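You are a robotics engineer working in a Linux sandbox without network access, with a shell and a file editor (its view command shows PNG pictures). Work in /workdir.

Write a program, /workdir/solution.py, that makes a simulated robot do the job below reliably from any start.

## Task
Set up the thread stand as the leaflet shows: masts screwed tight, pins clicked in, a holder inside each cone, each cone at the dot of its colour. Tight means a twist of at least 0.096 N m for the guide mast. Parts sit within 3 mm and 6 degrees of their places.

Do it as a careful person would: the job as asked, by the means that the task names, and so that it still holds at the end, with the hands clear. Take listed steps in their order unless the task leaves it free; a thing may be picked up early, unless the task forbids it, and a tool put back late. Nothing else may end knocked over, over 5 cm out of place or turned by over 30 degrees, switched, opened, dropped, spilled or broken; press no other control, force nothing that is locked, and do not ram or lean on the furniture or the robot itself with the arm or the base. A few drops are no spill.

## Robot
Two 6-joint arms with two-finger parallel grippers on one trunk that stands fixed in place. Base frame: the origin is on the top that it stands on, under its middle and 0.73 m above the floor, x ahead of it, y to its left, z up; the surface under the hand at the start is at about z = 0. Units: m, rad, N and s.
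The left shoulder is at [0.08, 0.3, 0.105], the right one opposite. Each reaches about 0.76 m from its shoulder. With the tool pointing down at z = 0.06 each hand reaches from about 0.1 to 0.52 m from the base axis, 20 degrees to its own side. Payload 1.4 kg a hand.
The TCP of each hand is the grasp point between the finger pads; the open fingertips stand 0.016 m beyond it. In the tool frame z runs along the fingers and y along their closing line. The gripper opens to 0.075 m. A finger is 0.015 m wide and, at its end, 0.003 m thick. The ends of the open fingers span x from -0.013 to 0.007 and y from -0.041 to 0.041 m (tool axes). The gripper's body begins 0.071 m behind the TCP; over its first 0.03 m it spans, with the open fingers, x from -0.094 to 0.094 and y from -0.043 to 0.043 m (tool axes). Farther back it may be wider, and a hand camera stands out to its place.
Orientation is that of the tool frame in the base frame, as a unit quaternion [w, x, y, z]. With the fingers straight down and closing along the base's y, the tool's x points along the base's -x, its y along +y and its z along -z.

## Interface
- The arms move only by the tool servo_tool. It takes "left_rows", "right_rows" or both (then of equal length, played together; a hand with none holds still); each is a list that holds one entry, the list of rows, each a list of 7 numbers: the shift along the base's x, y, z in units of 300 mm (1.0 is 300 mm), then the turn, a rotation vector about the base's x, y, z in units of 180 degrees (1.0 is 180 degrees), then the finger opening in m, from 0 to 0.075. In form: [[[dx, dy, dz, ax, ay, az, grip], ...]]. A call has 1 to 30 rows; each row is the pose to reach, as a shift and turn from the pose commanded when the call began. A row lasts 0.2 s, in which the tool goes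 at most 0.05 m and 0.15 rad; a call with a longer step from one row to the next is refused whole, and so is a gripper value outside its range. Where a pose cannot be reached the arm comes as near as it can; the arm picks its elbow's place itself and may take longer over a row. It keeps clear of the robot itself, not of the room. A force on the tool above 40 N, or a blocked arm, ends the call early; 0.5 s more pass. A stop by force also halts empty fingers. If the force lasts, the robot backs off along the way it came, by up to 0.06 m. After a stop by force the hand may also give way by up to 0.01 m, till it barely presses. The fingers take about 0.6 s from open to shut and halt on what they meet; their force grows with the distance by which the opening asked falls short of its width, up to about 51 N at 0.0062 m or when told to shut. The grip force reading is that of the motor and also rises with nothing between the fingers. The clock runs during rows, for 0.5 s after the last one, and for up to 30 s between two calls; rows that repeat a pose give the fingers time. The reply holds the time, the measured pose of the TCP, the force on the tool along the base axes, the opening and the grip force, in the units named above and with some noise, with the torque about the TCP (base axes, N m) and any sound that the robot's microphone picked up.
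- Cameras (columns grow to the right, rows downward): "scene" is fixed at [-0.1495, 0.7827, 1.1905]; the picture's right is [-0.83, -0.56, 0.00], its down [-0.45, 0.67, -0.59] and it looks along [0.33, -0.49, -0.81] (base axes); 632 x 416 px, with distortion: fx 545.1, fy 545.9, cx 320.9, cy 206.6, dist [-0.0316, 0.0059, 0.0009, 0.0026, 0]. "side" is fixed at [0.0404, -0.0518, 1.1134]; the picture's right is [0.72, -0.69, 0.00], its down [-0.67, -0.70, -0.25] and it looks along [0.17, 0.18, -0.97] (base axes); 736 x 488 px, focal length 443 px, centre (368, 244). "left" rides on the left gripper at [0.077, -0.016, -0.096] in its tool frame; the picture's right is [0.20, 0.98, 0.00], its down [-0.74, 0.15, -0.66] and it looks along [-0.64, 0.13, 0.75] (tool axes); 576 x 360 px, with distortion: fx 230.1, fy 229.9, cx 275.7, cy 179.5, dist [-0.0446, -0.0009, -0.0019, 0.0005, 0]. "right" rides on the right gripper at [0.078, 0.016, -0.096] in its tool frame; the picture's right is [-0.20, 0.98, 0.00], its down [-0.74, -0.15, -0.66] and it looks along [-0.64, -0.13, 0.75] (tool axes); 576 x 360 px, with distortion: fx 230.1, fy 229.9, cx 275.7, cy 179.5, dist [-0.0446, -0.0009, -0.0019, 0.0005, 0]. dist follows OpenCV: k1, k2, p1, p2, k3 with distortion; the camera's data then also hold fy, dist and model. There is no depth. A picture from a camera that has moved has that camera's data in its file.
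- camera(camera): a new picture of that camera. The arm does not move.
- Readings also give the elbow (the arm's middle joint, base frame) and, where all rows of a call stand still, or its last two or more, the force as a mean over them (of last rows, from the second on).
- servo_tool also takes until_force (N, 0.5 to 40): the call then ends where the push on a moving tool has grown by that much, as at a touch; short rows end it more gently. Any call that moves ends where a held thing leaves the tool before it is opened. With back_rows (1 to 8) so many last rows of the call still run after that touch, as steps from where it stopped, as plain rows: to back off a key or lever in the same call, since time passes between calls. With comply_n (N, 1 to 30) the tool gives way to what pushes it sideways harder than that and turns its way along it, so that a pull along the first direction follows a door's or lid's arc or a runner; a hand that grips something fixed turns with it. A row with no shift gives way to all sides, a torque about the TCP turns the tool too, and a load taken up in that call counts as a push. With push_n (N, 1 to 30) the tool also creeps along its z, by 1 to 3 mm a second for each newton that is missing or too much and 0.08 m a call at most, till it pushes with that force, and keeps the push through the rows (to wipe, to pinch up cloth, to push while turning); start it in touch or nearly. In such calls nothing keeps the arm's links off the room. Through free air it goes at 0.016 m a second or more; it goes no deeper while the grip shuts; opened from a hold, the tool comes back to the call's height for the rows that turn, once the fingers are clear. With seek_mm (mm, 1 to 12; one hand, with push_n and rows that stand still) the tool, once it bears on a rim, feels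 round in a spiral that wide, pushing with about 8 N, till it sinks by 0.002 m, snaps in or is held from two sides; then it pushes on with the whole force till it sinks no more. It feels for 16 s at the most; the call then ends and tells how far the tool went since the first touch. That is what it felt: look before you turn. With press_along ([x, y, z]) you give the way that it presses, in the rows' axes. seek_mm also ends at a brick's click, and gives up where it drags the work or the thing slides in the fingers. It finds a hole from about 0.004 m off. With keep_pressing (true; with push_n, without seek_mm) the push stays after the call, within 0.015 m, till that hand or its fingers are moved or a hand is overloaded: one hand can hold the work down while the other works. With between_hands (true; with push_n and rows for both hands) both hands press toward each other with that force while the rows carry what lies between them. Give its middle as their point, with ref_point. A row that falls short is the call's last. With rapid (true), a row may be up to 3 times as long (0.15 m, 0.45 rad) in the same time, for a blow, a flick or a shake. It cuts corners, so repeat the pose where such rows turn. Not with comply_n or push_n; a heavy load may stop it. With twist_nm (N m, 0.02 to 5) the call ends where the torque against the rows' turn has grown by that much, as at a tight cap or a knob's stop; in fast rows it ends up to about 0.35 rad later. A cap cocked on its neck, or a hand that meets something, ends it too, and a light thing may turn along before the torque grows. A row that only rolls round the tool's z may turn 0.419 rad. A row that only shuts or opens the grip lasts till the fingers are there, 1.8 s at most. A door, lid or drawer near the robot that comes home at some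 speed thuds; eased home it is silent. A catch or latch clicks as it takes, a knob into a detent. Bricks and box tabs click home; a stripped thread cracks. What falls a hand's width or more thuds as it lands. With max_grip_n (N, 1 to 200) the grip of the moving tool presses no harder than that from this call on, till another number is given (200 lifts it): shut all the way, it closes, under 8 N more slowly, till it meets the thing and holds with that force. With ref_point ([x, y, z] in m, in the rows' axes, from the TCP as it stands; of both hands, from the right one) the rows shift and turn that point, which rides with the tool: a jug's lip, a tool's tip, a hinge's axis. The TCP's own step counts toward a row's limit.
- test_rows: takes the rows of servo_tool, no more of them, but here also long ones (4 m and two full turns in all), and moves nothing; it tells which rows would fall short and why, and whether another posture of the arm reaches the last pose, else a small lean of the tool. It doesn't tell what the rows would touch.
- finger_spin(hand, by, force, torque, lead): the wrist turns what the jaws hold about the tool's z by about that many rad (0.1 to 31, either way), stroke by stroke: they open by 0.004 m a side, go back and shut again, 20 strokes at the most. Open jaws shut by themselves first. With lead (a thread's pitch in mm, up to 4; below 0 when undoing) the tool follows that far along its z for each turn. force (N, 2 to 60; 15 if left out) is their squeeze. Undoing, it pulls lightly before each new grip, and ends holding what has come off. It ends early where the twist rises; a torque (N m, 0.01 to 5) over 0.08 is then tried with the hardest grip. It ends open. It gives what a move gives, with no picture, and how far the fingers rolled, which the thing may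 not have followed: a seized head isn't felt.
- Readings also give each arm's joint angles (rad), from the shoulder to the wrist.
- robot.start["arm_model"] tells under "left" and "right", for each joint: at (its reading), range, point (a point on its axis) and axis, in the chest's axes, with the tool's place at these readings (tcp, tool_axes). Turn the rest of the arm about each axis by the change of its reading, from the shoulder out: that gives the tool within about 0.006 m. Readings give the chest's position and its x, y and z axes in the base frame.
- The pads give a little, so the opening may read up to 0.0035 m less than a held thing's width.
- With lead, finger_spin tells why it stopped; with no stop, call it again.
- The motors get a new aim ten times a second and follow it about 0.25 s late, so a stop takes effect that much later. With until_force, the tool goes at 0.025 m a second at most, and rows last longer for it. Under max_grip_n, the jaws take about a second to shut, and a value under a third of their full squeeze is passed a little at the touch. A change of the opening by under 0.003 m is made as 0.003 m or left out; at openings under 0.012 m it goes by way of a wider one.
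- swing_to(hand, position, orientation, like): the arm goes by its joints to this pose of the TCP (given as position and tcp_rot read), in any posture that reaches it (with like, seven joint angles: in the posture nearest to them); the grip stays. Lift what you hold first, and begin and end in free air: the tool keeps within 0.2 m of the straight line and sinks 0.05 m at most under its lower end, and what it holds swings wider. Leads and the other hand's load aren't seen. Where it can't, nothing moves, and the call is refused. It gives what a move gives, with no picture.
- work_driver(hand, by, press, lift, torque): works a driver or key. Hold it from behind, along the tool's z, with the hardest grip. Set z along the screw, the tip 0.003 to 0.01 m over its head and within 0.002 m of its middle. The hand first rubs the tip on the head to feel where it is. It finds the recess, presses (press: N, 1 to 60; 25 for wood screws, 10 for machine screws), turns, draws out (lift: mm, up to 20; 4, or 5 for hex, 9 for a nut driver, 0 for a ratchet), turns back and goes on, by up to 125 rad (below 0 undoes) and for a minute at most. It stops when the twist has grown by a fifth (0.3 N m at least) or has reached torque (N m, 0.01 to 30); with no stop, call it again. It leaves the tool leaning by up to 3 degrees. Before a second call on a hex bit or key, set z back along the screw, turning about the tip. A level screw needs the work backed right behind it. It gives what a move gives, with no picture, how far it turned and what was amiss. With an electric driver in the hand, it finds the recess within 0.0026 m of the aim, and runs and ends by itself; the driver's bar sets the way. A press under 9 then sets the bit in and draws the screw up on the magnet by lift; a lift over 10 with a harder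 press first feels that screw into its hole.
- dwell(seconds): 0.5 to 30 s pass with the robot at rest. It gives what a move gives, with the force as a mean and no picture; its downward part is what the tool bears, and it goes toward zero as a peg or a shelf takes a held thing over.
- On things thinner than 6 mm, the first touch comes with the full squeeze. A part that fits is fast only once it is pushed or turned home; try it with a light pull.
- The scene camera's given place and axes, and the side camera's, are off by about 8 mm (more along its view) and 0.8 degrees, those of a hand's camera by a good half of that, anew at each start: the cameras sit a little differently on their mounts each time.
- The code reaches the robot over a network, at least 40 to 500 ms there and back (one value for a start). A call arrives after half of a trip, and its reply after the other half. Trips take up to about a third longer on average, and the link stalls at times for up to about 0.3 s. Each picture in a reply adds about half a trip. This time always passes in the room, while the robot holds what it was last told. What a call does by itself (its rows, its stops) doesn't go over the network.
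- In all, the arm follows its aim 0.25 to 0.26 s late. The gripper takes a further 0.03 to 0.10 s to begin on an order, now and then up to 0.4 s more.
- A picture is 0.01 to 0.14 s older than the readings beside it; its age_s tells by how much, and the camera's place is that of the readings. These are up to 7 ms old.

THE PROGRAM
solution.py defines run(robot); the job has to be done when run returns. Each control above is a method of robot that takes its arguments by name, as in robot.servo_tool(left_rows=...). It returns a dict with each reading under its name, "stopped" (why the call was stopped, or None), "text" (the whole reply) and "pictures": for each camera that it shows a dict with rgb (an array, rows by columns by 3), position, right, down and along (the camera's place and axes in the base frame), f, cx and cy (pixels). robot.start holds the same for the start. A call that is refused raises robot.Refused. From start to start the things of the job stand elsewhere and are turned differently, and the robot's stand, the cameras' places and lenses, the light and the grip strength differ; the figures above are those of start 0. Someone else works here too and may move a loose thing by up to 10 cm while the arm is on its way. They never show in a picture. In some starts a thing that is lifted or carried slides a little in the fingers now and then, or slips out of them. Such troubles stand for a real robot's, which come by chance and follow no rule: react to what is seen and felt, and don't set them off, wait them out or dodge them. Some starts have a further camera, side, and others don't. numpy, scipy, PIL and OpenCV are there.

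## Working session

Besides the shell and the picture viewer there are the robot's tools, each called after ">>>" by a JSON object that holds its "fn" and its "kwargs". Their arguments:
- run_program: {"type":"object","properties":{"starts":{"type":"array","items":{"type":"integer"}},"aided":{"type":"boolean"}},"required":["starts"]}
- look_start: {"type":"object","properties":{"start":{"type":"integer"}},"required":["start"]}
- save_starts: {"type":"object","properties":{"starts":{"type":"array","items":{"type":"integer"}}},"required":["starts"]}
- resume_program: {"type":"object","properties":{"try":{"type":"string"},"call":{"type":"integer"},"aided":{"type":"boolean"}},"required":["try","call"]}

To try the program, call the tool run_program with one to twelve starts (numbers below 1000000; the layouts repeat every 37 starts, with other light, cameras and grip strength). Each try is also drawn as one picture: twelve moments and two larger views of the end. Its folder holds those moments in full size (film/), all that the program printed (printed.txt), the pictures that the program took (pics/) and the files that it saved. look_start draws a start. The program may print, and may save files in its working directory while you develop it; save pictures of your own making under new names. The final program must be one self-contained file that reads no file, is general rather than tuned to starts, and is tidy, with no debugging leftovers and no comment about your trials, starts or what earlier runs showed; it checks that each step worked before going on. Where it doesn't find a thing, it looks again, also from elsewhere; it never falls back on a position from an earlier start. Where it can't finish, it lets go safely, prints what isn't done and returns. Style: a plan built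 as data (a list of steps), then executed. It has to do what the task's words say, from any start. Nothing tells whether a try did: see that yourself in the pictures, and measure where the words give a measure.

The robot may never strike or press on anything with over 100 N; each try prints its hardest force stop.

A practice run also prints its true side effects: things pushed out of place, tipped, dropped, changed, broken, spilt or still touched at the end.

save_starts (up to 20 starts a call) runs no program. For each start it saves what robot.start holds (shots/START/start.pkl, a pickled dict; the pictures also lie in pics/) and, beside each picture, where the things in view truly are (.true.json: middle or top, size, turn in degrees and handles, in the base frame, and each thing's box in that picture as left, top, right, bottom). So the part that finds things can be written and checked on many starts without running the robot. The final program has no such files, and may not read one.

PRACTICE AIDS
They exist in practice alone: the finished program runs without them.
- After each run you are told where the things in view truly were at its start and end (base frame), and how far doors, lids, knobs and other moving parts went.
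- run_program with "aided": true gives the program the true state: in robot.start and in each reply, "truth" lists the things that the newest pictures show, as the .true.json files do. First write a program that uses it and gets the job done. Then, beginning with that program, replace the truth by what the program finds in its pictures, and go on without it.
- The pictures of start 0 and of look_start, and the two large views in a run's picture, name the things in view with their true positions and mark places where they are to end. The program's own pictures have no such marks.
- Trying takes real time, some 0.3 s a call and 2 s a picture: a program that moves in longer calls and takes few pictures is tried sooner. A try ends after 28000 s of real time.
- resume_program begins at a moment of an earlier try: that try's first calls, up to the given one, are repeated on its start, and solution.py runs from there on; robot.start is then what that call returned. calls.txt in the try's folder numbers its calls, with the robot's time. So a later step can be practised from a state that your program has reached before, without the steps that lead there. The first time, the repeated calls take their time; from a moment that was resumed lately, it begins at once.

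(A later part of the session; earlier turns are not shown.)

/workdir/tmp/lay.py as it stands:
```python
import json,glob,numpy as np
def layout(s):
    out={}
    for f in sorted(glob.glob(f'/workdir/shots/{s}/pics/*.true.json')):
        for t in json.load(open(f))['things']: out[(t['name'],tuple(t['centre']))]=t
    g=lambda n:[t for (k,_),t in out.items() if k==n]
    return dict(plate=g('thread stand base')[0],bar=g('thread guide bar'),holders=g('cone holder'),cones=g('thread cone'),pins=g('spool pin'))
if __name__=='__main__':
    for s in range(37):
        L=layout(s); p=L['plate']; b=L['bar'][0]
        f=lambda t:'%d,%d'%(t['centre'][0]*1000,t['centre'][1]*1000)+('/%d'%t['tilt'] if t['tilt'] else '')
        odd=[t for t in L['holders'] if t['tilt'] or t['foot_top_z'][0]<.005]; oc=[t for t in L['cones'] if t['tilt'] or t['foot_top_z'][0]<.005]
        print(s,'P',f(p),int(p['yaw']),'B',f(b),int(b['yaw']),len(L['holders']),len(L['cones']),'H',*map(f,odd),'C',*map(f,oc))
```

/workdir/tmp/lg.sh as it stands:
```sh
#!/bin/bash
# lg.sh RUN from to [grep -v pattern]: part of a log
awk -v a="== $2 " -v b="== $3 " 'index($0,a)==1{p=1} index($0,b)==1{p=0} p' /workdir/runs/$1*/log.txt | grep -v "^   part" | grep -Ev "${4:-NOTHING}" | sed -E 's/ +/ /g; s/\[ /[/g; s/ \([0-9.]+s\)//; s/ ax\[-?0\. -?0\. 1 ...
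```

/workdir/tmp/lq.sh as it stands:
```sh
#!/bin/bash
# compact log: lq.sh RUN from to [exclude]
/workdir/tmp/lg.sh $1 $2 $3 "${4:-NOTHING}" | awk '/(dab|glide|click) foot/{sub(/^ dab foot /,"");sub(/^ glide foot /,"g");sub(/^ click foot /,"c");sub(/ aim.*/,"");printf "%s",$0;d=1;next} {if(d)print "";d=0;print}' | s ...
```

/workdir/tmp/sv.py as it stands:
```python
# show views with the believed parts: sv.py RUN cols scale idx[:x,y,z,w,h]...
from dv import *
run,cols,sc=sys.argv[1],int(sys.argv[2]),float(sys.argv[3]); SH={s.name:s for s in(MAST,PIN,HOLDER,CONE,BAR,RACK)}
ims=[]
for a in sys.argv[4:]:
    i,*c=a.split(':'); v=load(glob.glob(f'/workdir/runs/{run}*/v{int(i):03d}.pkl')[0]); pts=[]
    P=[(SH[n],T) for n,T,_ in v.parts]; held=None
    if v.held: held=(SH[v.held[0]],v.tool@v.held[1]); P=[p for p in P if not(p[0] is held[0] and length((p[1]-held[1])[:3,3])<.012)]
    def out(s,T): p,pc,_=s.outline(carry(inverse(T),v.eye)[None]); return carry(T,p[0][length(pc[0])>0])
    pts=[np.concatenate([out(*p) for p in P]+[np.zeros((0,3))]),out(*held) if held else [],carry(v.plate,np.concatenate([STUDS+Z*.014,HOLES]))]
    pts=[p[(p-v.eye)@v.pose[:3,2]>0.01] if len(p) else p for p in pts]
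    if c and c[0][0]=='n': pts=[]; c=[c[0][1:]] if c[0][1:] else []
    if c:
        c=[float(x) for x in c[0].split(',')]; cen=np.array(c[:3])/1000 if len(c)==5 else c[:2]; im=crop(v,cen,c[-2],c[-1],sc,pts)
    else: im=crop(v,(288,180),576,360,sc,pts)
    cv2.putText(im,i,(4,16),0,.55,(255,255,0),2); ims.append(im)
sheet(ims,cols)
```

View /workdir/tmp/m.png

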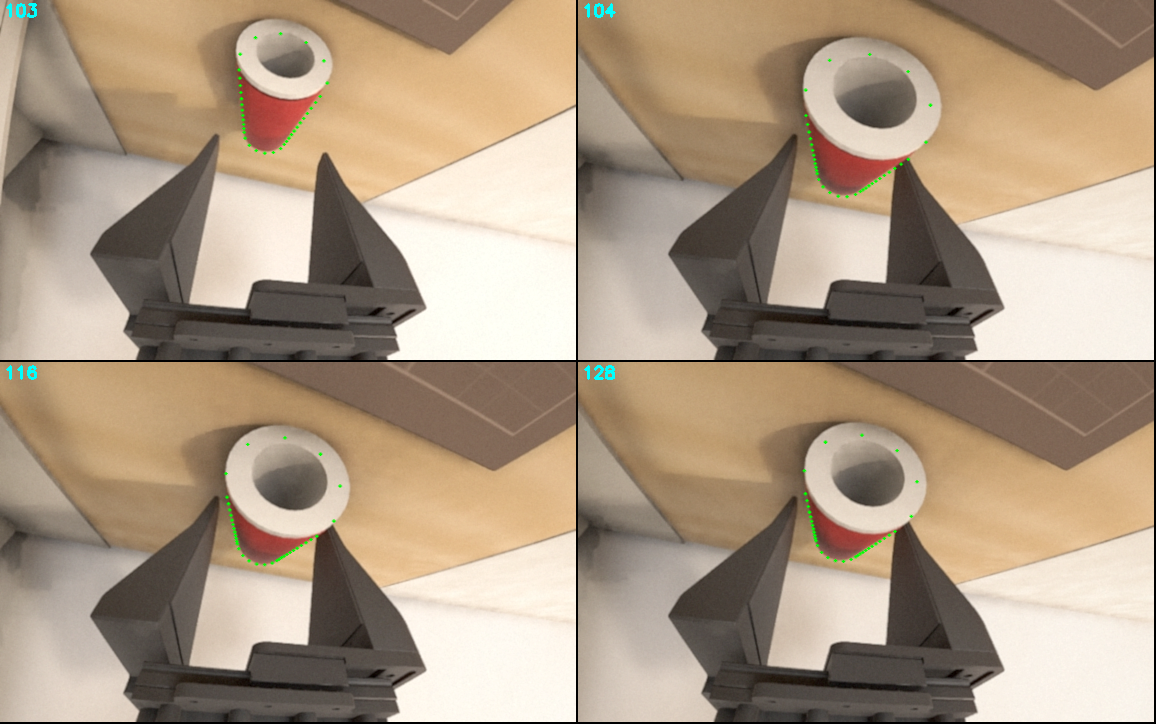

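```bash
cd /workdir && cat src/e_parts.py
```

```text
# ---------------------------------------------------------------- the parts
# A part's frame lies in its foot, z along its axis. The bar lies along its x.

def beads(start, end, radius, pitch=None):
    """Spheres along a line: x, y, z and radius."""
    start, end = np.asarray(start, float), np.asarray(end, float)
    count = int(np.ceil(length(end - start) / (pitch or 1.3 * radius))) + 1
    return np.c_[np.linspace(start, end, count), np.full(count, radius)]


def rod_beads(rods):
    """Rods are rows of two ends and two radii."""
    return np.concatenate([beads(rod[:3], rod[3:6], (rod[6] + rod[7]) / 2) for rod in np.asarray(rods)])


@dataclass(eq=False)
class Shape:
    """A round part as a stack of frusta: lower z, upper z, lower radius, upper radius.

    drawn: the frusta whose outline shows in a picture, if not the same.
    finish: "dark", "white", "coloured" or "shiny". sleeve: a rod rises from it and hides the far side of its top.
    """
    name: str
    finish: str
    mass: float
    frusta: np.ndarray
    drawn: np.ndarray = None
    sleeve: bool = False

    @property
    def height(self):
        return self.frusta[:, 1].max()

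    @property
    def middle(self):
        return Z * self.height / 2

    def radius(self, z):
        return np.interp(z, self.frusta[:, :2].ravel(), self.frusta[:, 2:].ravel())

    def level_of(self, width):
        """How far from its foot a tapered part has this width."""
        return np.interp(-width / 2, -self.frusta[:, 2:].ravel(), self.frusta[:, :2].ravel())

    def rods(self):
        return np.array([[0, 0, low, 0, 0, high, wide, narrow] for low, high, wide, narrow in self.frusta])

    def hulls(self):
        return [np.r_[circle(12) * wide + Z * low, circle(12) * narrow + Z * high] for low, high, wide, narrow in self.frusta]

    def core(self):
        """Points well inside the part, toward its ends."""
        return np.outer([0.3, 0.55, 0.8] if self.finish == "shiny" else [0.2, 0.7], Z * self.height)

    def outline(self, eyes):
        """For eyes in the part's frame: runs of three points on the outline, each point with
        the piece of line that it stands for and a direction that leads out of the part."""
        toward, away, level = np.arctan2(eyes[:, 1:2], eyes[:, :1]), length(eyes[:, None, :2]), eyes[:, 2:]
        pieces = []
        for low, high, wide, narrow in self.frusta if self.drawn is None else self.drawn:
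            slope = (narrow - wide) / (high - low)
            half = np.arccos(np.clip((wide + slope * (level - low)) / away, -1, 1))
            count = 3 * int(np.ceil((high - low) / 0.022))
            z = (low + (np.arange(count) + 0.5) / count * (high - low))[:, None]
            for side in (-1, 1):
                out = radial(toward + side * half)
                pieces.append((out * (wide + slope * (z - low)) + z * Z, (out * slope + Z) * (high - low) / count, out))
            count = 6 if wide > 8 * MM else 3
            for z, radius, way in ((low, wide, -1), (high, narrow, 1)):
                sleeved = self.sleeve and way > 0
                capped = ((level - z) * way > 0) & (not sleeved)
                arc = np.where(capped, np.pi - half, half)
                out = radial(toward + np.pi * capped + arc * (2 * np.arange(count) + 1 - count) / count)
                along = np.cross(Z, out) * radius * 2 * arc[..., None] / count
                pieces.append((out * radius + z * Z, along, out * (not sleeved) + way * Z))
        return [np.concatenate(column, 1) for column in zip(*(np.broadcast_arrays(*piece) for piece in pieces))]


class BoxShape(Shape):
    """A flat box that lies along its x."""

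    def __init__(self, name, finish, mass, size):
        self.half = np.array(size) * MM / 2
        super().__init__(name, finish, mass, np.array([[0, 2 * self.half[2], self.half[1], self.half[1]]]))

    def rods(self):
        return np.array([[*(self.half * [-1, 0, 1]), *(self.half * [1, 0, 1]), self.half[1], self.half[1]]])

    def core(self):
        return self.half * lattice([-0.9, -0.45, 0.45, 0.9], [0], [1.5])

    def hulls(self):
        return [box_corners(self.half * [low, -1, 0], self.half * [low + 0.25, 1, 2]) for low in np.arange(-1, 1, 0.25)]

    def outline(self, eyes):
        pieces = []
        for along, count in enumerate((24, 3)):
            steps = (2 * np.arange(count)[:, None] + 1 - count) / count * np.eye(3)[along]
            for side, level in itertools.product((-1, 1), repeat=2):
                faces = np.array([np.eye(3)[1 - along] * side, Z * level])
                facing = (eyes - self.middle) @ faces.T > abs(faces) @ self.half
                shows = (facing[:, 0] != facing[:, 1])[:, None, None]
                piece = np.eye(3)[along] * 2 * self.half / count * (1, 5)[along]
                pieces.append(((steps + faces.sum(0)) * self.half + self.middle, piece * shows, faces.sum(0)))
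        return [np.concatenate(column, 1) for column in zip(*(np.broadcast_arrays(*piece) for piece in pieces))]


class Rings(Shape):
    """Circles in the top of a part, lighter than what is round them or, with way -1, darker."""

    def __init__(self, middles, radius, way):
        super().__init__("rings", "white", 0, np.zeros((1, 4)))
        ring = np.tile(circle(12), (len(middles), 1))
        self.lines = np.repeat(middles, 12, 0) + ring * radius, np.cross(Z, ring) * radius * np.pi / 6, ring * way

    def outline(self, eyes):
        points, pieces, outward = (np.broadcast_to(column, (len(eyes), *column.shape)) for column in self.lines)
        return points, pieces * (eyes[:, None, 2:] > points[..., 2:]), outward


def millimetres(*rows):
    return np.array(rows) * MM


MAST = Shape("mast", "shiny", 0.08, millimetres([0, 16, 8.5, 8.5], [16, 135, 7.5, 7.5], [135, 150, 3, 3]),
             millimetres([0, 135, 7.6, 7.5], [135, 150, 3, 3]))
PIN = Shape("pin", "shiny", 0.025, millimetres([0, 60, 4, 4], [60, 68, 4, 2.2]), millimetres([0, 66, 3.9, 3.9]))
RODS = (MAST, PIN)
HOLDER = Shape("holder", "dark", 0.01, millimetres([0, 28, 13, 9]))
CONE = Shape("cone", "coloured", 0.06, millimetres([0, 73, 24, 17], [73, 85, 10.5, 10]), millimetres([6.5, 74.5, 23, 16.5]))
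BAR = BoxShape("guide bar", "dark", 0.06, (330, 16, 8))
COLLAR = Shape("collar", "shiny", 0, millimetres([0, 16, 8.3, 8.3]), sleeve=True)
PLUG = Shape("plug", "dark", 0, millimetres([0, 12, 3.6, 3.7]), sleeve=True)
BORE, EYELETS = Rings([Z * HOLDER.height], 4.4 * MM, -1), Rings(np.outer(STATIONS, X) + Z * BAR.height, 4.9 * MM, 1)
# What shows best of a part that the hand holds.
TELLTALES = {MAST: (COLLAR,), PIN: (PLUG,), HOLDER: (HOLDER, BORE), CONE: (CONE,), BAR: (EYELETS,)}
RACK = BoxShape("rack of pins", "coloured", 0.05, (214, 32, 12))
RACK_HOLES = np.outer(np.arange(-2, 3), X * 0.045)
WOOD = 0.42 * np.exp(0.63j)


@dataclass(eq=False)
class Place:
    """Where a part may be let go; for a seat on the plate, in the plate's frame.

    mouth: how far above that the part comes free of the hole, stud or pin.
    """
    pose: np.ndarray
    mouth: float = 0.0
    on_plate: bool = False

    def now(self, locator):
        return locator.plate @ self.pose if self.on_plate else self.pose


def seats(points, level, mouth):
    return [Place(frame([x, y, level]), mouth, True) for x, y, _ in points]


FASTENING_TRAVEL = 4 * MM
PIN_TOP = PIN.height - 12 * MM
SEATS = {MAST: seats(STUDS, FASTENING_TRAVEL, 10 * MM), PIN: seats(HOLES, FASTENING_TRAVEL - 12 * MM, 8 * MM),
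         HOLDER: seats(HOLES, 0, PIN_TOP), CONE: seats(HOLES, 0, PIN_TOP),
         BAR: [Place(moved(turn(2, np.pi / 2), STUDS.mean(0) + 0.135 * Z), 15 * MM, True)]}


@dataclass(eq=False)
class Part:
    """mouth: how far it has to rise to come free. seat: its Place on the plate, and local its pose there.

    propped: it rests on or against other things. origin: the Place where it was first found.
    sureness: how well the pictures bear it out at present; trusted: they have done so beyond doubt.
    """
    shape: Shape
    pose: np.ndarray
    colour: complex = None
    mouth: float = 0.0
    seat: Place = None
    local: np.ndarray = None
    origin: Place = None
    fastened: bool = False
    propped: bool = False
    sureness: float = 0.0
    trusted: bool = False

    @property
    def foot(self):
        return self.pose[:3, 3]

    @property
    def axis(self):
        return self.pose[:3, 2]

    @property
    def middle(self):
        return carry(self.pose, self.shape.middle)

    @property
    def upright(self):
        return self.axis[2] > 0.8

    @property
    def lying(self):
        return abs(self.axis[2]) < 0.7

    @property
    def signs(self):
        """The shapes by which it shows in a picture."""
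        return (PIN, PLUG) if self.shape is PIN and not self.mouth else (self.shape,)

    def rods(self):
        rods = self.shape.rods()
        return np.c_[carry(self.pose, rods[:, :3]), carry(self.pose, rods[:, 3:6]), rods[:, 6:]]


# ---------------------------------------------------------------- parts in pictures

@functools.lru_cache(32)
def likeness(view, finish, colour):
    """The image in which a finish shows best. For a dark, grey or coloured one it tells
    how much each pixel is like it: 1 at the most, about 0 if unlike."""
    if finish in ("shiny", "white"):
        return np.log(view.rgb) if finish == "shiny" else view.light
    tint = cv2.GaussianBlur(np.log(view.rgb), (0, 0), 0.7)
    tint = chroma(tint.reshape(-1, 3)).reshape(tint.shape[:2])
    if finish == "dark":
        away = np.hypot(abs(tint + 0.02j) / 0.22, np.maximum(view.light + 1.3, 0) / 0.8)
    elif finish == "grey":
        away = np.hypot(abs(tint) / 0.4, np.minimum(view.light + 0.6, 0) / 0.6)
    else:
        away = np.hypot(np.maximum(1 - (tint / colour).real, 0), 1.5 * (tint / colour).imag) * max(1, 0.7 / abs(colour) - 0.3)
    return (1 - np.log2(1 + np.minimum(away, 1.7))).astype(np.float32)


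def evidence(view, shape, colour, poses, blur, sharp):
    """For each pose: the pixels of its outline that the picture bears out, that are in sight, and all.

    The picture is probed blur pixels inside and outside the outline. sharp: a strong edge
    counts more than a faint one, which tells its place better than whether it is there.
    """
    eyes = carry(inverse(poses), view.eye)
    points, pieces, outward = shape.outline(eyes)
    sights = points - eyes[:, None]
    distance = length(sights)
    across = np.cross(pieces, sights) * (view.focal[0] / distance ** 2)[..., None]
    weight = length(across)
    step = unit(across) * (np.sign(dot(across, outward)) * blur * distance / view.focal[0])[..., None]
    inner, outer = view.project(carry(poses, points - step)), view.project(carry(poses, points + step))
    seen = np.minimum(*(sample(view.depth, pixels, cv2.INTER_NEAREST) for pixels in (inner, outer))) > distance
    image = np.atleast_3d(likeness(view, shape.finish, colour))
    inside, outside = (sample(image, pixels).reshape(len(poses), -1, 3, image.shape[2]) for pixels in (inner, outer))
    steps = inside - outside
    if shape.finish == "shiny":
        contrast = (length(steps - 0.6 * steps.mean(-1, keepdims=True)).min(2) / 0.06) ** 2
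        fit = (np.log1p(contrast) / 3 if sharp else contrast / (contrast + 1)) * (abs(chroma(inside.mean(2))) < 0.55)
    else:
        fit = np.tanh(steps / (0.7 if sharp else 0.4)).mean((2, 3))
    runs = weight.reshape(len(poses), -1, 3).sum(2)
    in_sight = runs * seen.reshape(len(poses), -1, 3).all(2)
    return np.array([(fit * in_sight).sum(1), in_sight.sum(1), runs.sum(1)])


def support(views, signs, colour, poses, blur=1.2, sharp=False):
    """The evidence of several views for all the signs of a part together."""
    total = np.zeros((3, len(poses)))
    middles = carry(poses, signs[0].middle)
    for view, shape in itertools.product(views, signs):
        ahead = unit(middles - view.eye) @ view.pose[:3, 2]
        near = np.flatnonzero((ahead > 0.45) & (length(middles - view.eye) < 0.5))
        for first in range(0, len(near), 2000):
            batch = near[first:first + 2000]
            total[:, batch] += evidence(view, shape, colour, poses[batch], blur, sharp)
    return total


def share(total, doubt=30):
    """The share of the outline in sight that is borne out; little to go by counts against it."""
    return total[0] / (total[1] + doubt)


def best_pose(views, signs, colour, moves, spreads, chance, firmness=2):
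    """Fit a part to pictures. moves(steps) gives poses for steps that are about spreads in size.

    Gives the pose and its merit. firmness: what it costs to go beyond the spreads.
    """
    middle, cover = np.zeros(len(spreads)), np.eye(len(spreads))
    widest = 1.5 if signs[0].finish == "shiny" else 3
    for blur in (3, 2.2, 1.5, 1.2, 1.1, 1.0):
        steps = np.r_[[middle], chance.multivariate_normal(middle, cover, 60 * len(spreads))]
        good, in_sight, _ = support(views, signs, colour, moves(steps * spreads), min(blur, widest), blur < 1.5)
        merit = good - 0.25 * in_sight - firmness * np.log1p(steps ** 2).sum(1)
        best = steps[np.argsort(-merit)[:6 * len(spreads)]]
        middle, cover = best.mean(0), 1.5 * np.cov(best.T) + 0.1 * cover
    return moves(middle[None] * spreads)[0], merit.max()


class Finder:
    """Finds the parts that rest on the table in pictures whose poses are known."""

    def __init__(self, world, chance):
        self.world, self.locator, self.chance = world, world.locator, chance

    def ground(self, points):
        """The level of what lies under points, the loose bar and the rack included."""
        levels = self.locator.floor(points)
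        for part in self.world.parts:
            if part.shape in (BAR, RACK) and not part.seat:
                levels = np.where(within(part.pose, part.shape.half[:2], points), part.foot[2] + part.shape.height, levels)
        return levels

    def rested(self, shape, middles, attitudes):
        """Poses with these attitudes, their middles over middles, let down on what is under them."""
        poses = moved(attitudes, middles - carry(attitudes, shape.middle))
        corners = carry(poses, np.concatenate(shape.hulls()))
        return moved(poses, Z * (self.locator.floor(corners) - corners[..., 2]).max(-1)[..., None])

    def laid(self, shape, middles, heading):
        """Poses of a part on its side, its middle over middles, that bridge the steps under it."""
        levels = np.linspace(0, shape.height, 10)
        along, radii = levels - shape.height / 2, shape.radius(levels)
        track = middles[:, None] + np.outer(along, radial(heading))
        sides = np.outer(0.6 * radii, radial(heading + np.pi / 2))
        heights = np.maximum(self.ground(track + sides), self.ground(track - sides)) + radii
        slopes = (heights[:, None, 5:] - heights[:, :5, None]) / (along[5:] - along[:5, None])
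        bridges = (heights[:, :5, None] - slopes * along[:5, None]).reshape(-1, 25)
        slope = np.take_along_axis(slopes.reshape(-1, 25), bridges.argmax(1)[:, None], 1)[:, 0]
        attitudes = turn(2, heading) @ turn(1, np.pi / 2 - np.arctan(slope))
        return moved(attitudes, np.c_[middles[:, :2], bridges.max(1)] - carry(attitudes, shape.middle))

    def fit(self, views, part, reach):
        """Bring the pose of a resting part into line with the pictures; gives how well they bear it out."""
        shape, start, middle = part.shape, part.pose, part.middle
        astride = np.ptp(self.ground(carry(start, np.concatenate(shape.hulls()) * [1.15, 1.15, 1]))) > 0
        swing, standing = 3 * reach / shape.height, False
        if part.propped or part.lying and astride:
            spreads = [reach, reach, reach, swing, swing, swing]
        elif shape in (BAR, RACK):
            spreads = [reach, reach, reach * (shape is BAR), 0, 0, 4 * reach]
        elif part.seat:
            spreads = [0, 0, reach * (shape not in RODS), 0.04, 0.04, 0]
        elif part.mouth or part.lying:
            spreads = [reach, reach, 0, 0, 0, swing * part.lying]
        else:
            spreads, standing = [reach, reach, 0, *[0.25 * astride * (shape not in RODS)] * 2, 0], True
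        spreads, pivot = np.array(spreads), frame(0 * Z if part.seat else shape.middle)

        def moves(steps):
            steps = steps @ np.eye(6)[spreads > 0]
            if standing:
                return self.rested(shape, middle + steps[:, :3], nudge(frame(0 * Z, start[:3, :3]), steps * [0, 0, 0, 1, 1, 1]))
            return nudge(start @ pivot, steps) @ inverse(pivot)

        part.pose, _ = best_pose(views, part.signs, part.colour, moves, spreads[spreads > 0], self.chance)
        if part.seat:
            part.local = inverse(self.locator.plate) @ part.pose
        shares = [share(support(views, (sign,), part.colour, part.pose[None]), doubt) for sign, doubt in zip(part.signs, (30, 8))]
        return np.prod(np.maximum(shares, 0)) ** (1 / len(shares))

    def search(self, views, shape, colour, cells, taken, fallen):
        """The parts of one kind that the pictures show over cells, the surest first.

        taken: the parts that are known already. fallen: it may have come to rest in any way.
        """
        @functools.cache
        def widened(view, finish):
            return cv2.dilate(likeness(view, finish, colour), np.ones((4, 4), np.uint8))

        def filled(points, finish="grey" if shape in RODS else shape.finish):
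            like, count = 0, 0.1
            for view in views:
                seen = view.sees(points) & (length(points - view.eye) < 0.5)
                like, count = like + seen * np.maximum(sample(widened(view, finish), view.project(points)), 0), count + seen
            return (like + 0.038) / count

        def likely(batches):
            poses = np.concatenate([poses[filled(carry(poses, shape.core())).min(1) > 0.3] for poses in batches])
            if shape is PIN:
                poses = poses[filled(carry(poses, PLUG.middle), "dark") > 0.4]
            return poses[self.chance.permutation(len(poses))[:40000 if shape in RODS else 5000]]

        families, propped = [self.rested(shape, cells, np.eye(4))] if shape is MAST else [], []
        if fallen and shape in (CONE, HOLDER):
            levels = self.locator.floor(cells)[:, None] + shape.radius(0) + np.arange(6, 60, 9) * MM
            middles = (cells[:, None] * [1, 1, 0] + levels[..., None] * Z).reshape(-1, 3)
            middles = np.repeat(middles[np.argsort(-filled(middles))[:400]], 25, 0)
            propped = likely([axis_frame(middles, self.chance.normal(size=middles.shape)) @ frame(-shape.middle)])
        levels = self.locator.floor(cells)[:, None] + np.r_[shape.height / 2, shape.radius(shape.height / 2) + [0, 0.009 * fallen]]
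        cells = cells[filled(cells[:, None] * [1, 1, 0] + levels[..., None] * Z).max(1) > 0.42]
        if shape in (BAR, RACK):
            flat = cells * [1, 1, 0] + Z * self.locator.floor(cells)[:, None]
            poses = likely(moved(turn(2, heading), flat) for heading in np.arange(0, np.pi, 0.035))
            families.append(self.rested(shape, poses[:, :3, 3], frame(0 * Z, poses[:, :3, :3])))
        elif shape is not MAST:
            families += [likely([self.rested(shape, cells, turn(0, flip))]) for flip in (0, np.pi)[:1 + (fallen and shape is HOLDER)]]
        if shape in (CONE, HOLDER) or shape in RODS and fallen:
            headings = np.linspace(0, 2 * np.pi, 96 if shape in RODS else 16, endpoint=False).reshape(2, -1)
            families += [likely(self.laid(shape, cells, heading) for heading in half) for half in headings]
        return self.pick_out(views, Part(shape, None, colour), families, propped, taken)

    def pick_out(self, views, kind, families, propped, taken):
        """Fit the best poses of each family, and keep those that are borne out and leave each other room."""
        shape, fitted = kind.shape, []
        for poses in families + [propped] * bool(len(propped)):
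            scores = share(support(views, kind.signs, kind.colour, poses, 1.5 if shape in RODS else 3))
            middles = carry(poses, shape.middle)
            for _ in range(8):
                if not len(scores) or scores.max() < 0.35:
                    break
                part = Part(shape, poses[scores.argmax()], kind.colour, propped=poses is propped)
                scores[length(middles - part.middle) < max(0.02, shape.height / 3)] = 0
                if not any(clash(part, other) for other in taken):
                    part.sureness = self.fit(views, part, 3 * MM) + (-0.1 if part.propped else 0.04 * part.upright)
                    fitted.append(part)
        found = []
        for part in sorted(fitted, key=lambda part: -part.sureness):
            if part.sureness > 0.35 and not any(clash(part, other) for other in found):
                found.append(part)
        return found


def clash(part, other):
    """Whether two parts would take the same room."""
    mine, theirs = rod_beads(part.rods()), rod_beads(other.rods())
    return (length(mine[:, None, :3] - theirs[:, :3]) < 0.75 * (mine[:, 3:] + theirs[:, 3])).any()
```

```bash
cd /workdir/tmp && python sv.py 035_start74 2 2 139:283,300,45,280,175 140:283,300,45,280,175 141:283,300,45,280,175 142:288,120,280,175; cat dv.py | head -40; grep -n "truth" ../runs/035_start74/log.txt | head -3
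```

```text
import sys,pickle,glob,time; sys.path.insert(0,'/workdir/tmp')
from lib import *
np.set_printoptions(precision=1,suppress=True,linewidth=200)
def load(f):
    d=pickle.load(open(f,'rb')); R=d['pose'][:3,:3]
    v=View(dict(rgb=d['raw'],f=d['focal'][0],fy=d['focal'][1],cx=d['centre'][0],cy=d['centre'][1],dist=d['dist'],position=d['pose'][:3,3],right=R[:,0],down=R[:,1],along=R[:,2]))
    if d['white'] is not None: v.white=d['white']
    for k in d:
        if k not in('raw','focal','centre','dist','pose','white'): setattr(v,k,d[k])
    if 'depth' in d: v.depth=d['depth'].astype(np.float32)
    else:
        for hull in hand_hulls(v.opening): v.hide_hull(carry(v.tool,hull),4)
    return v
def views(run): return [load(f) for f in sorted(glob.glob(f'/workdir/runs/{run}*/v*.pkl'))]
def crop(v,centre,w,h,sc,pts=(),gamma=.8,cols=((0,255,0),(0,0,255),(255,128,0),(0,255,255))):
    c=v.project(np.array(centre)) if len(centre)==3 else np.array(centre,float); o=c-[w/2,h/2]
    M=np.array([[sc,0,-o[0]*sc],[0,sc,-o[1]*sc]],float); im=cv2.warpAffine(np.ascontiguousarray((255*(v.raw[...,::-1]/255)**gamma).astype(np.uint8)),M,(int(w*sc),int(h*sc)),flags=cv2.INTER_CUBIC)
    for P,col in zip(pts,itertools.cycle(cols)):
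        if len(P):
            for u in (v.project(np.array(P))-o)*sc: cv2.circle(im,(int(round(u[0]*8)),int(round(u[1]*8))),8,col,-1,cv2.LINE_AA,3)
    return im
def sheet(ims,cols,out='/workdir/tmp/m.png'):
    h=max(i.shape[0] for i in ims); w=max(i.shape[1] for i in ims); ims=[cv2.copyMakeBorder(i,0,h-i.shape[0]+2,0,w-i.shape[1]+2,0) for i in ims]
    while len(ims)%cols: ims.append(ims[0]*0)
    cv2.imwrite(out,np.vstack([np.hstack(ims[i:i+cols]) for i in range(0,len(ims),cols)]))
def rings(T,rz,n=24): return carry(T,np.concatenate([circle(n)*r+Z*z for r,z in rz]))
import lay,re
def truth(run,V=None):
    """true things in the run's world frame: name, centre, tilt, yaw"""
    V=V or views(run); s=int(re.search(r'start(\d+)',glob.glob(f'/workdir/runs/{run}*')[0])[1]); L=lay.layout(s%37); v=V[-1]; b=L['bar'][0]; p=L['plate']
    M=level_pose(*b['centre'][:2],np.radians(b['yaw']+90),.009)@frame([-.06,0,0])
    k=carry(inverse(v.mat),v.plate[:3,3])-carry(inverse(M),np.array(p['centre'])); mat=v.mat@frame(np.r_[np.round(k[:2]/.05)*.05,0]); T=mat@inverse(M)
    out=[(n[:-1],carry(T,np.array(t['centre'])),t['tilt']) for n in('holders','cones') for t in L[n]]
    out+=[('mast',carry(mat,np.array([.125,y,.075])),0) for y in(-.07,.07)]+[('pin',carry(mat,np.array([.09,-.225-.045*k,.034])),0) for k in range(5)]+[('bar',carry(mat,np.array([.06,0,.012])),0)]
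    return out,mat
84:      truth: held believed [ 57.7 128.  101.7]
146:      truth: held believed [  61.8 -144.4  102.2]
208:      truth: held believed [ -7.8 119.6  38.8] pin[-13. 118.  38.]t6
```

View /workdir/tmp/m.png

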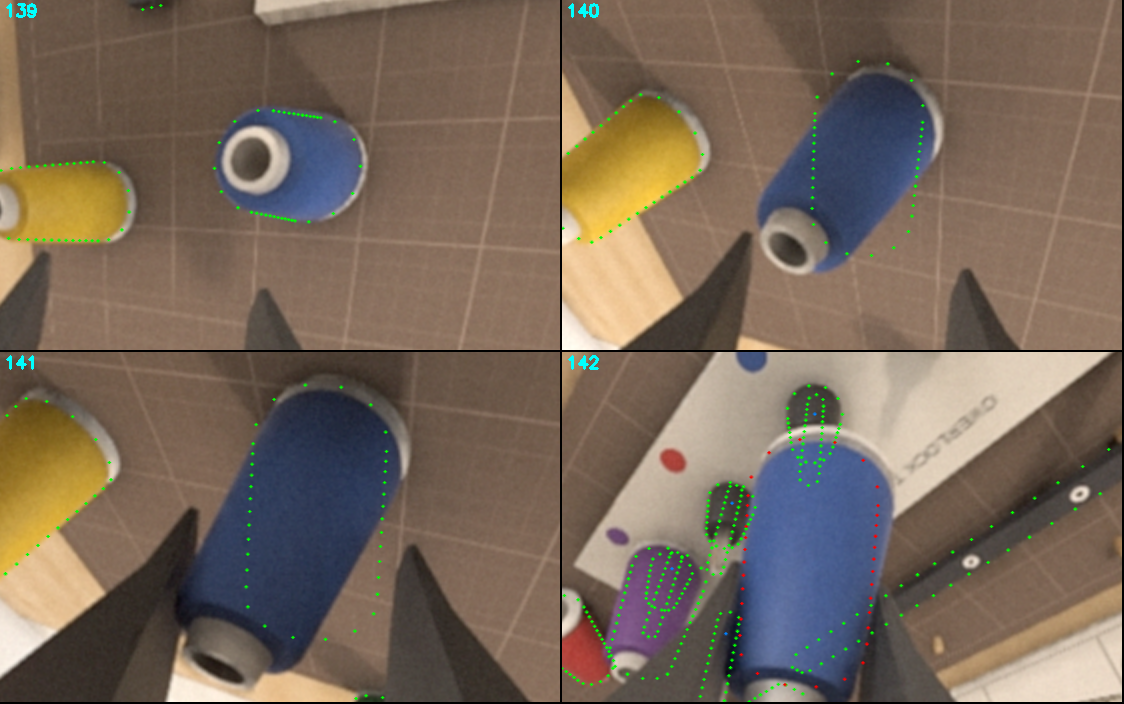

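```bash
cd /workdir; tmp/lq.sh 035_start104 16 17 "^ *v[0-9]+ |refind" | head -48 | cut -c1-330
```

```text
== 16 put a cone at its dot (4 of 5) call 705 t1439 real 2213 cpu 84 mem 299
 first_leg -> left lean 66 at [0. 0. 60.] skew 0.00 to [279.2 -35.1 27. ] goal
 [705 t1439] inspect cone[229.2 368.6 24. ] ax[-8. 99. -10.] hue139 s1.00
 inspect -> 2 cone[225.1 380.6 24. ] ax[-10. 99. -10.] hue139 s1.00
 first_leg -> left lean 66 at [0. 0. 60.] skew 0.00 to [279.2 -35.1 27. ] goal
 [711 t1456] pick left cone[225.1 380.6 24. ] ax[-10. 99. -10.] hue139 s1.00
 watch -> cone[225.6 379.5 24. ] ax[-10. 99. -10.] hue139 s1.00
 watch -> cone[225.5 376.3 24. ] ax[-10. 99. -10.] hue139 s1.00
 ! l 1468.4 stopped in row 2 (left hand): the force on the tool passed its limit at 43 N (the readings are from after the stop); the commanded pose is
 settle -> 18.2
!!! put a cone at its dot (4 of 5): the fingers did not close on the part
 first_leg -> left lean 66 at [0. 0. 60.] skew 0.00 to [279.2 -35.1 27. ] goal
 [722 t1474] inspect cone[225.5 376.3 24. ] ax[-10. 99. -10.] hue139 s1.00
 inspect -> 2 cone[228.4 371.1 24. ] ax[-11. 99. -10.] hue139 s1.00
 first_leg -> left lean 66 at [0. 0. 60.] skew 0.00 to [279.2 -35.1 27. ] goal
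 [726 t1484] pick left cone[228.4 371.1 24. ] ax[-11. 99. -10.] hue139 s1.00
 watch -> cone[227.5 370.5 24. ] ax[-11. 99. -10.] hue139 s1.00
 watch -> cone[227.1 370. 24. ] ax[-11. 99. -10.] hue139 s1.00
 ! l 1495.2 stopped in row 2 (left hand): the force on the tool passed its limit at 40 N (the readings are from after the stop); the commanded pose is
 settle -> 14.5
 close -> w 33.1 of 36.5
 ! l 1499.9 stopped (left hand): the held thing left the tool; the commanded pose is now the measured one ['stopped (left hand): the held thing left t
 pick -> foot[66.3 0. 45.4] ax[-93.3 -0. -36.1] w10.3
 [736 t1500] put left
 place_for -> wanted
!!! put a cone at its dot (4 of 5): the cone has slipped out of the fingers
 [737 t1501] lose cone[225.1 348.4 48.9] ax[-13. 98. -17.] hue139 s1.00
 [744 t1515] add cone[231.7 353.7 24. ] ax[-19. 98. -10.] hue139 s0.68
 [744 t1515] inspect cone[231.7 353.7 24. ] ax[-19. 98. -10.] hue139 s0.68
 inspect -> 2 cone[232.4 349.3 24. ] ax[-18. 98. -10.] hue139 s1.00
 first_leg -> left lean 66 at [0. 0. 60.] skew 0.00 to [279.6 -35.1 27. ] goal
 [748 t1525] inspect cone[232.4 349.3 24. ] ax[-18. 98. -10.] hue139 s1.00
 inspect -> 2 cone[234.2 350.9 24. ] ax[-19. 98. -10.] hue139 s1.00
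 first_leg -> left lean 66 at [0. 0. 60.] skew 0.00 to [279.6 -35.1 27. ] goal
 [752 t1535] pick left cone[234.2 350.9 24. ] ax[-19. 98. -10.] hue139 s1.00
 watch -> cone[230.5 351.2 24. ] ax[-19. 98. -10.] hue139 s1.00
 watch -> cone[230.7 351.7 24. ] ax[-19. 98. -10.] hue139 s1.00
 settle -> 1.8
 close -> w 36.5 of 36.5
 pick -> foot[57.3 0. 27.1] ax[-92.3 0. -38.4] w36.5
 [762 t1549] put left
 place_for -> wanted
 [764 t1560] regard foot[57.3 0. 27.1] ax[-92.3 0. -38.4] w36.5
 truth: held believed [-11.2 66. 114.3] holder[-12. 69. 14.]t0 cone[-12. 70. 113.]t3 pin[-12. 68. 22.]t0
 regard -> foot[55.4 2.9 26.4] ax[-92.2 -4.3 -38.5] w36.5
[-11.7 67.2 60.7][-12.1 68.1 59.9][-12.8 68.1 53.4]g[-11.8 68.5 50.8]g[-12.7 68.4 46.1]g[-12.3 69.4 36.1]g[-12.3 69.9 27.6]g[-12.7 68.2 18.5]g[-13. 67.9 9.1]g[-12.3 67.2 2.5]g[-10.8 65.7 2.3]
 put -> off [1.3 -2.2 2.3] 2.3] [-0.7 -0.5 0.1]
 [777 t1579] release off [1.3 -2.2 2.3]
```

```bash
cd /workdir && tmp/lq.sh 035_start104 16 17 | grep -E "^ v[0-9]+" | head -16 | tr '\n' ';'; grep -n "cone" runs/035_start104/printed.txt | head -3; ls runs/035_start104 | grep -v "^v\|^ck"; grep -A3 "1468.4" runs/035_start104/log.txt | cut -c1-600 | head -3
```

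```text
 v127 l t1450 [259 386 247] plate 0/0 mat 0/10 ; v128 l t1456 [62 405 179] plate 0/0 mat 14/88 ; v129 l t1463 [239 439 190] plate 0/0 mat 0/0 ; v130 l t1465 [242 421 160] plate 0/0 mat 0/0 ; v131 l t1478 [164 372 230] plate 7/10 mat 49/185 ; v132 l t1484 [363 433 221] plate 0/0 mat 2/53 ; v133 l t1490 [240 429 190] plate 0/0 mat 1/1 ; v134 l t1493 [244 412 160] plate 0/0 mat 0/0 ; v135 l t1504 [278 354 244] plate 0/0 mat 8/35 ; v136 l t1509 [77 255 247] plate 32/73 mat 17/220 ; v137 l t1515 [310 105 275] plate 0/0 mat 87/246 ; v138 l t1522 [162 383 238] plate 7/11 mat 40/201 ; v139 l t1525 [286 511 225] plate 0/0 mat 9/116 ; v140 l t1529 [163 405 222] plate 0/0 mat 2/175 ; v141 l t1535 [349 407 223] plate 0/0 mat 0/41 ; v142 l t1540 [241 410 189] plate 0/0 mat 2/13 ;2:t1470 put a cone at its dot (4 of 5): the fingers did not close on the part
3:t1501 put a cone at its dot (4 of 5): the cone has slipped out of the fingers
calls.txt
film
film.png
log.txt
pics
printed.txt
solution.py
    ! l 1468.4 stopped in row 2 (left hand): the force on the tool passed its limit at 43 N (the readings are from after the stop); the commanded pose is now the measured one ['stopped in row 2 (left hand): the force on the tool passed its limit at 43 N (the readings are from after the stop); the commanded pose is now the measured one']
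    settle -> 18.2 (0.0s)
!!! put a cone at its dot (4 of 5): the fingers did not close on the part
```

```bash
cd /workdir/tmp && cat rp.py mv.py; grep -E "^ +v[0-9]+ l" ../runs/035_start104/log.txt | awk '{for(i=1;i<=NF;i++) if($i=="mat") printf "%s:%s ",$1,$(i+1)}'
```

```text
# replay the filter: rp.py RUN n [lines]
from dv import *
import lib
class Stub:
    def __init__(s,*a,**k): pass
def ck(run,step=1):
    class U(pickle.Unpickler):
        def find_class(s,m,n):
            if hasattr(lib,n) and not m.startswith(('numpy','builtins','copyreg','_codecs')): return getattr(lib,n)
            return super().find_class(m,n)
        def persistent_load(s,k):
            if k=='robot': return None
            if isinstance(k,tuple) and k[0]=='cls': return getattr(lib,k[1])
            if isinstance(k,tuple):
                v=View.__new__(View); v.__dict__.update(k[1]); v.depth=v.depth.astype(np.float32); v.white=k[2]; return v
            return IDS[k]
    IDS={sh.name:sh for sh in(MAST,PIN,HOLDER,CONE,BAR,RACK)}; IDS.update({f'{sh.name}{i}':p for sh in SEATS for i,p in enumerate(SEATS[sh])})
    return U(open(glob.glob(f'/workdir/runs/{run}*/ck{step:02d}_*.pkl')[0],'rb')).load()[0]
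SH={s.name:s for s in(MAST,PIN,HOLDER,CONE,BAR,RACK)}
def replay(run,n,each=None):
    old=ck(run).eyes; e=Eyes.__new__(Eyes); e.__dict__.update(old.__dict__); e.locator=Locator(old.locator.mounts); e.dot_colours=None; e.whites={}
    out=[]
    for i,f in enumerate(sorted(glob.glob(f'/workdir/runs/{run}*/v*.pkl'))[:n]):
        v=load(f); v.was=v.pose; v.white=np.percentile(v.raw[::4, ::4].reshape(-1, 3), 95, axis=0); v.st=Stance(**v.stance)
        held=[carry(v.held[1],h) for h in SH[v.held[0]].hulls()] if v.held else []
        ok=e.take_in(v,v.hand,v.st,np.zeros((0,4)),held)
        if ok: out.append(v)
        if i in(13,17) and e.locator.mat is not None: e.locator.centre_mat(out)
        if each: each(i,v,e)
    return e,out
if __name__=='__main__':
    T=[]
    def each(i,v,e): T.append(f'{i}{v.hand[0]} {v.plate_met}/{v.plate_seen} {v.mat_met}/{v.mat_seen}')
    e,V=replay(sys.argv[1],int(sys.argv[2]),each); print(' | '.join(T)); lo=e.locator
    for k in lo.at: print(k,lo[k]*1000)
# show views with the mat lines: mv.py RUN cols scale idx...
from dv import *
run,cols,sc=sys.argv[1],int(sys.argv[2]),float(sys.argv[3]); ims=[]
for i in sys.argv[4:]:
    v=load(glob.glob(f'/workdir/runs/{run}*/v{int(i):03d}.pkl')[0])
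    pts=[carry(v.mat,MAT_LINES.points[::2]),carry(v.plate,PLATE_OUTLINE.points[::2]),carry(v.mat,rectangle_marks(MAT_HALF,.01).points)]
    pts=[p[(p-v.eye)@v.pose[:3,2]>0.03] for p in pts]
    im=crop(v,(288,180),576,360,sc,pts); cv2.putText(im,i,(4,16),0,.55,(255,255,0),2); ims.append(im)
sheet(ims,cols)
v0:0/0 v1:0/0 v2:0/0 v3:0/0 v4:0/0 v5:75/126 v6:100/135 v7:107/175 v8:88/128 v9:41/62 v15:0/12 v20:168/230 v22:49/104 v23:35/114 v24:0/55 v25:0/23 v30:204/266 v31:162/207 v112:0/64 v113:0/143 v114:12/103 v115:2/93 v116:2/67 v117:1/51 v118:7/104 v119:7/93 v120:73/159 v121:99/179 v127:0/10 v128:14/88 v129:0/0 v130:0/0 v131:49/185 v132:2/53 v133:1/1 v134:0/0 v135:8/35 v136:17/220 v137:87/246 v138:40/201 v139:9/116 v140:2/175 v141:0/41 v142:2/13 v143:12/30 v144:0/37 v145:0/22 v146:41/193 v147:10/175 v148:9/159 v149:101/228 v150:107/242 
```

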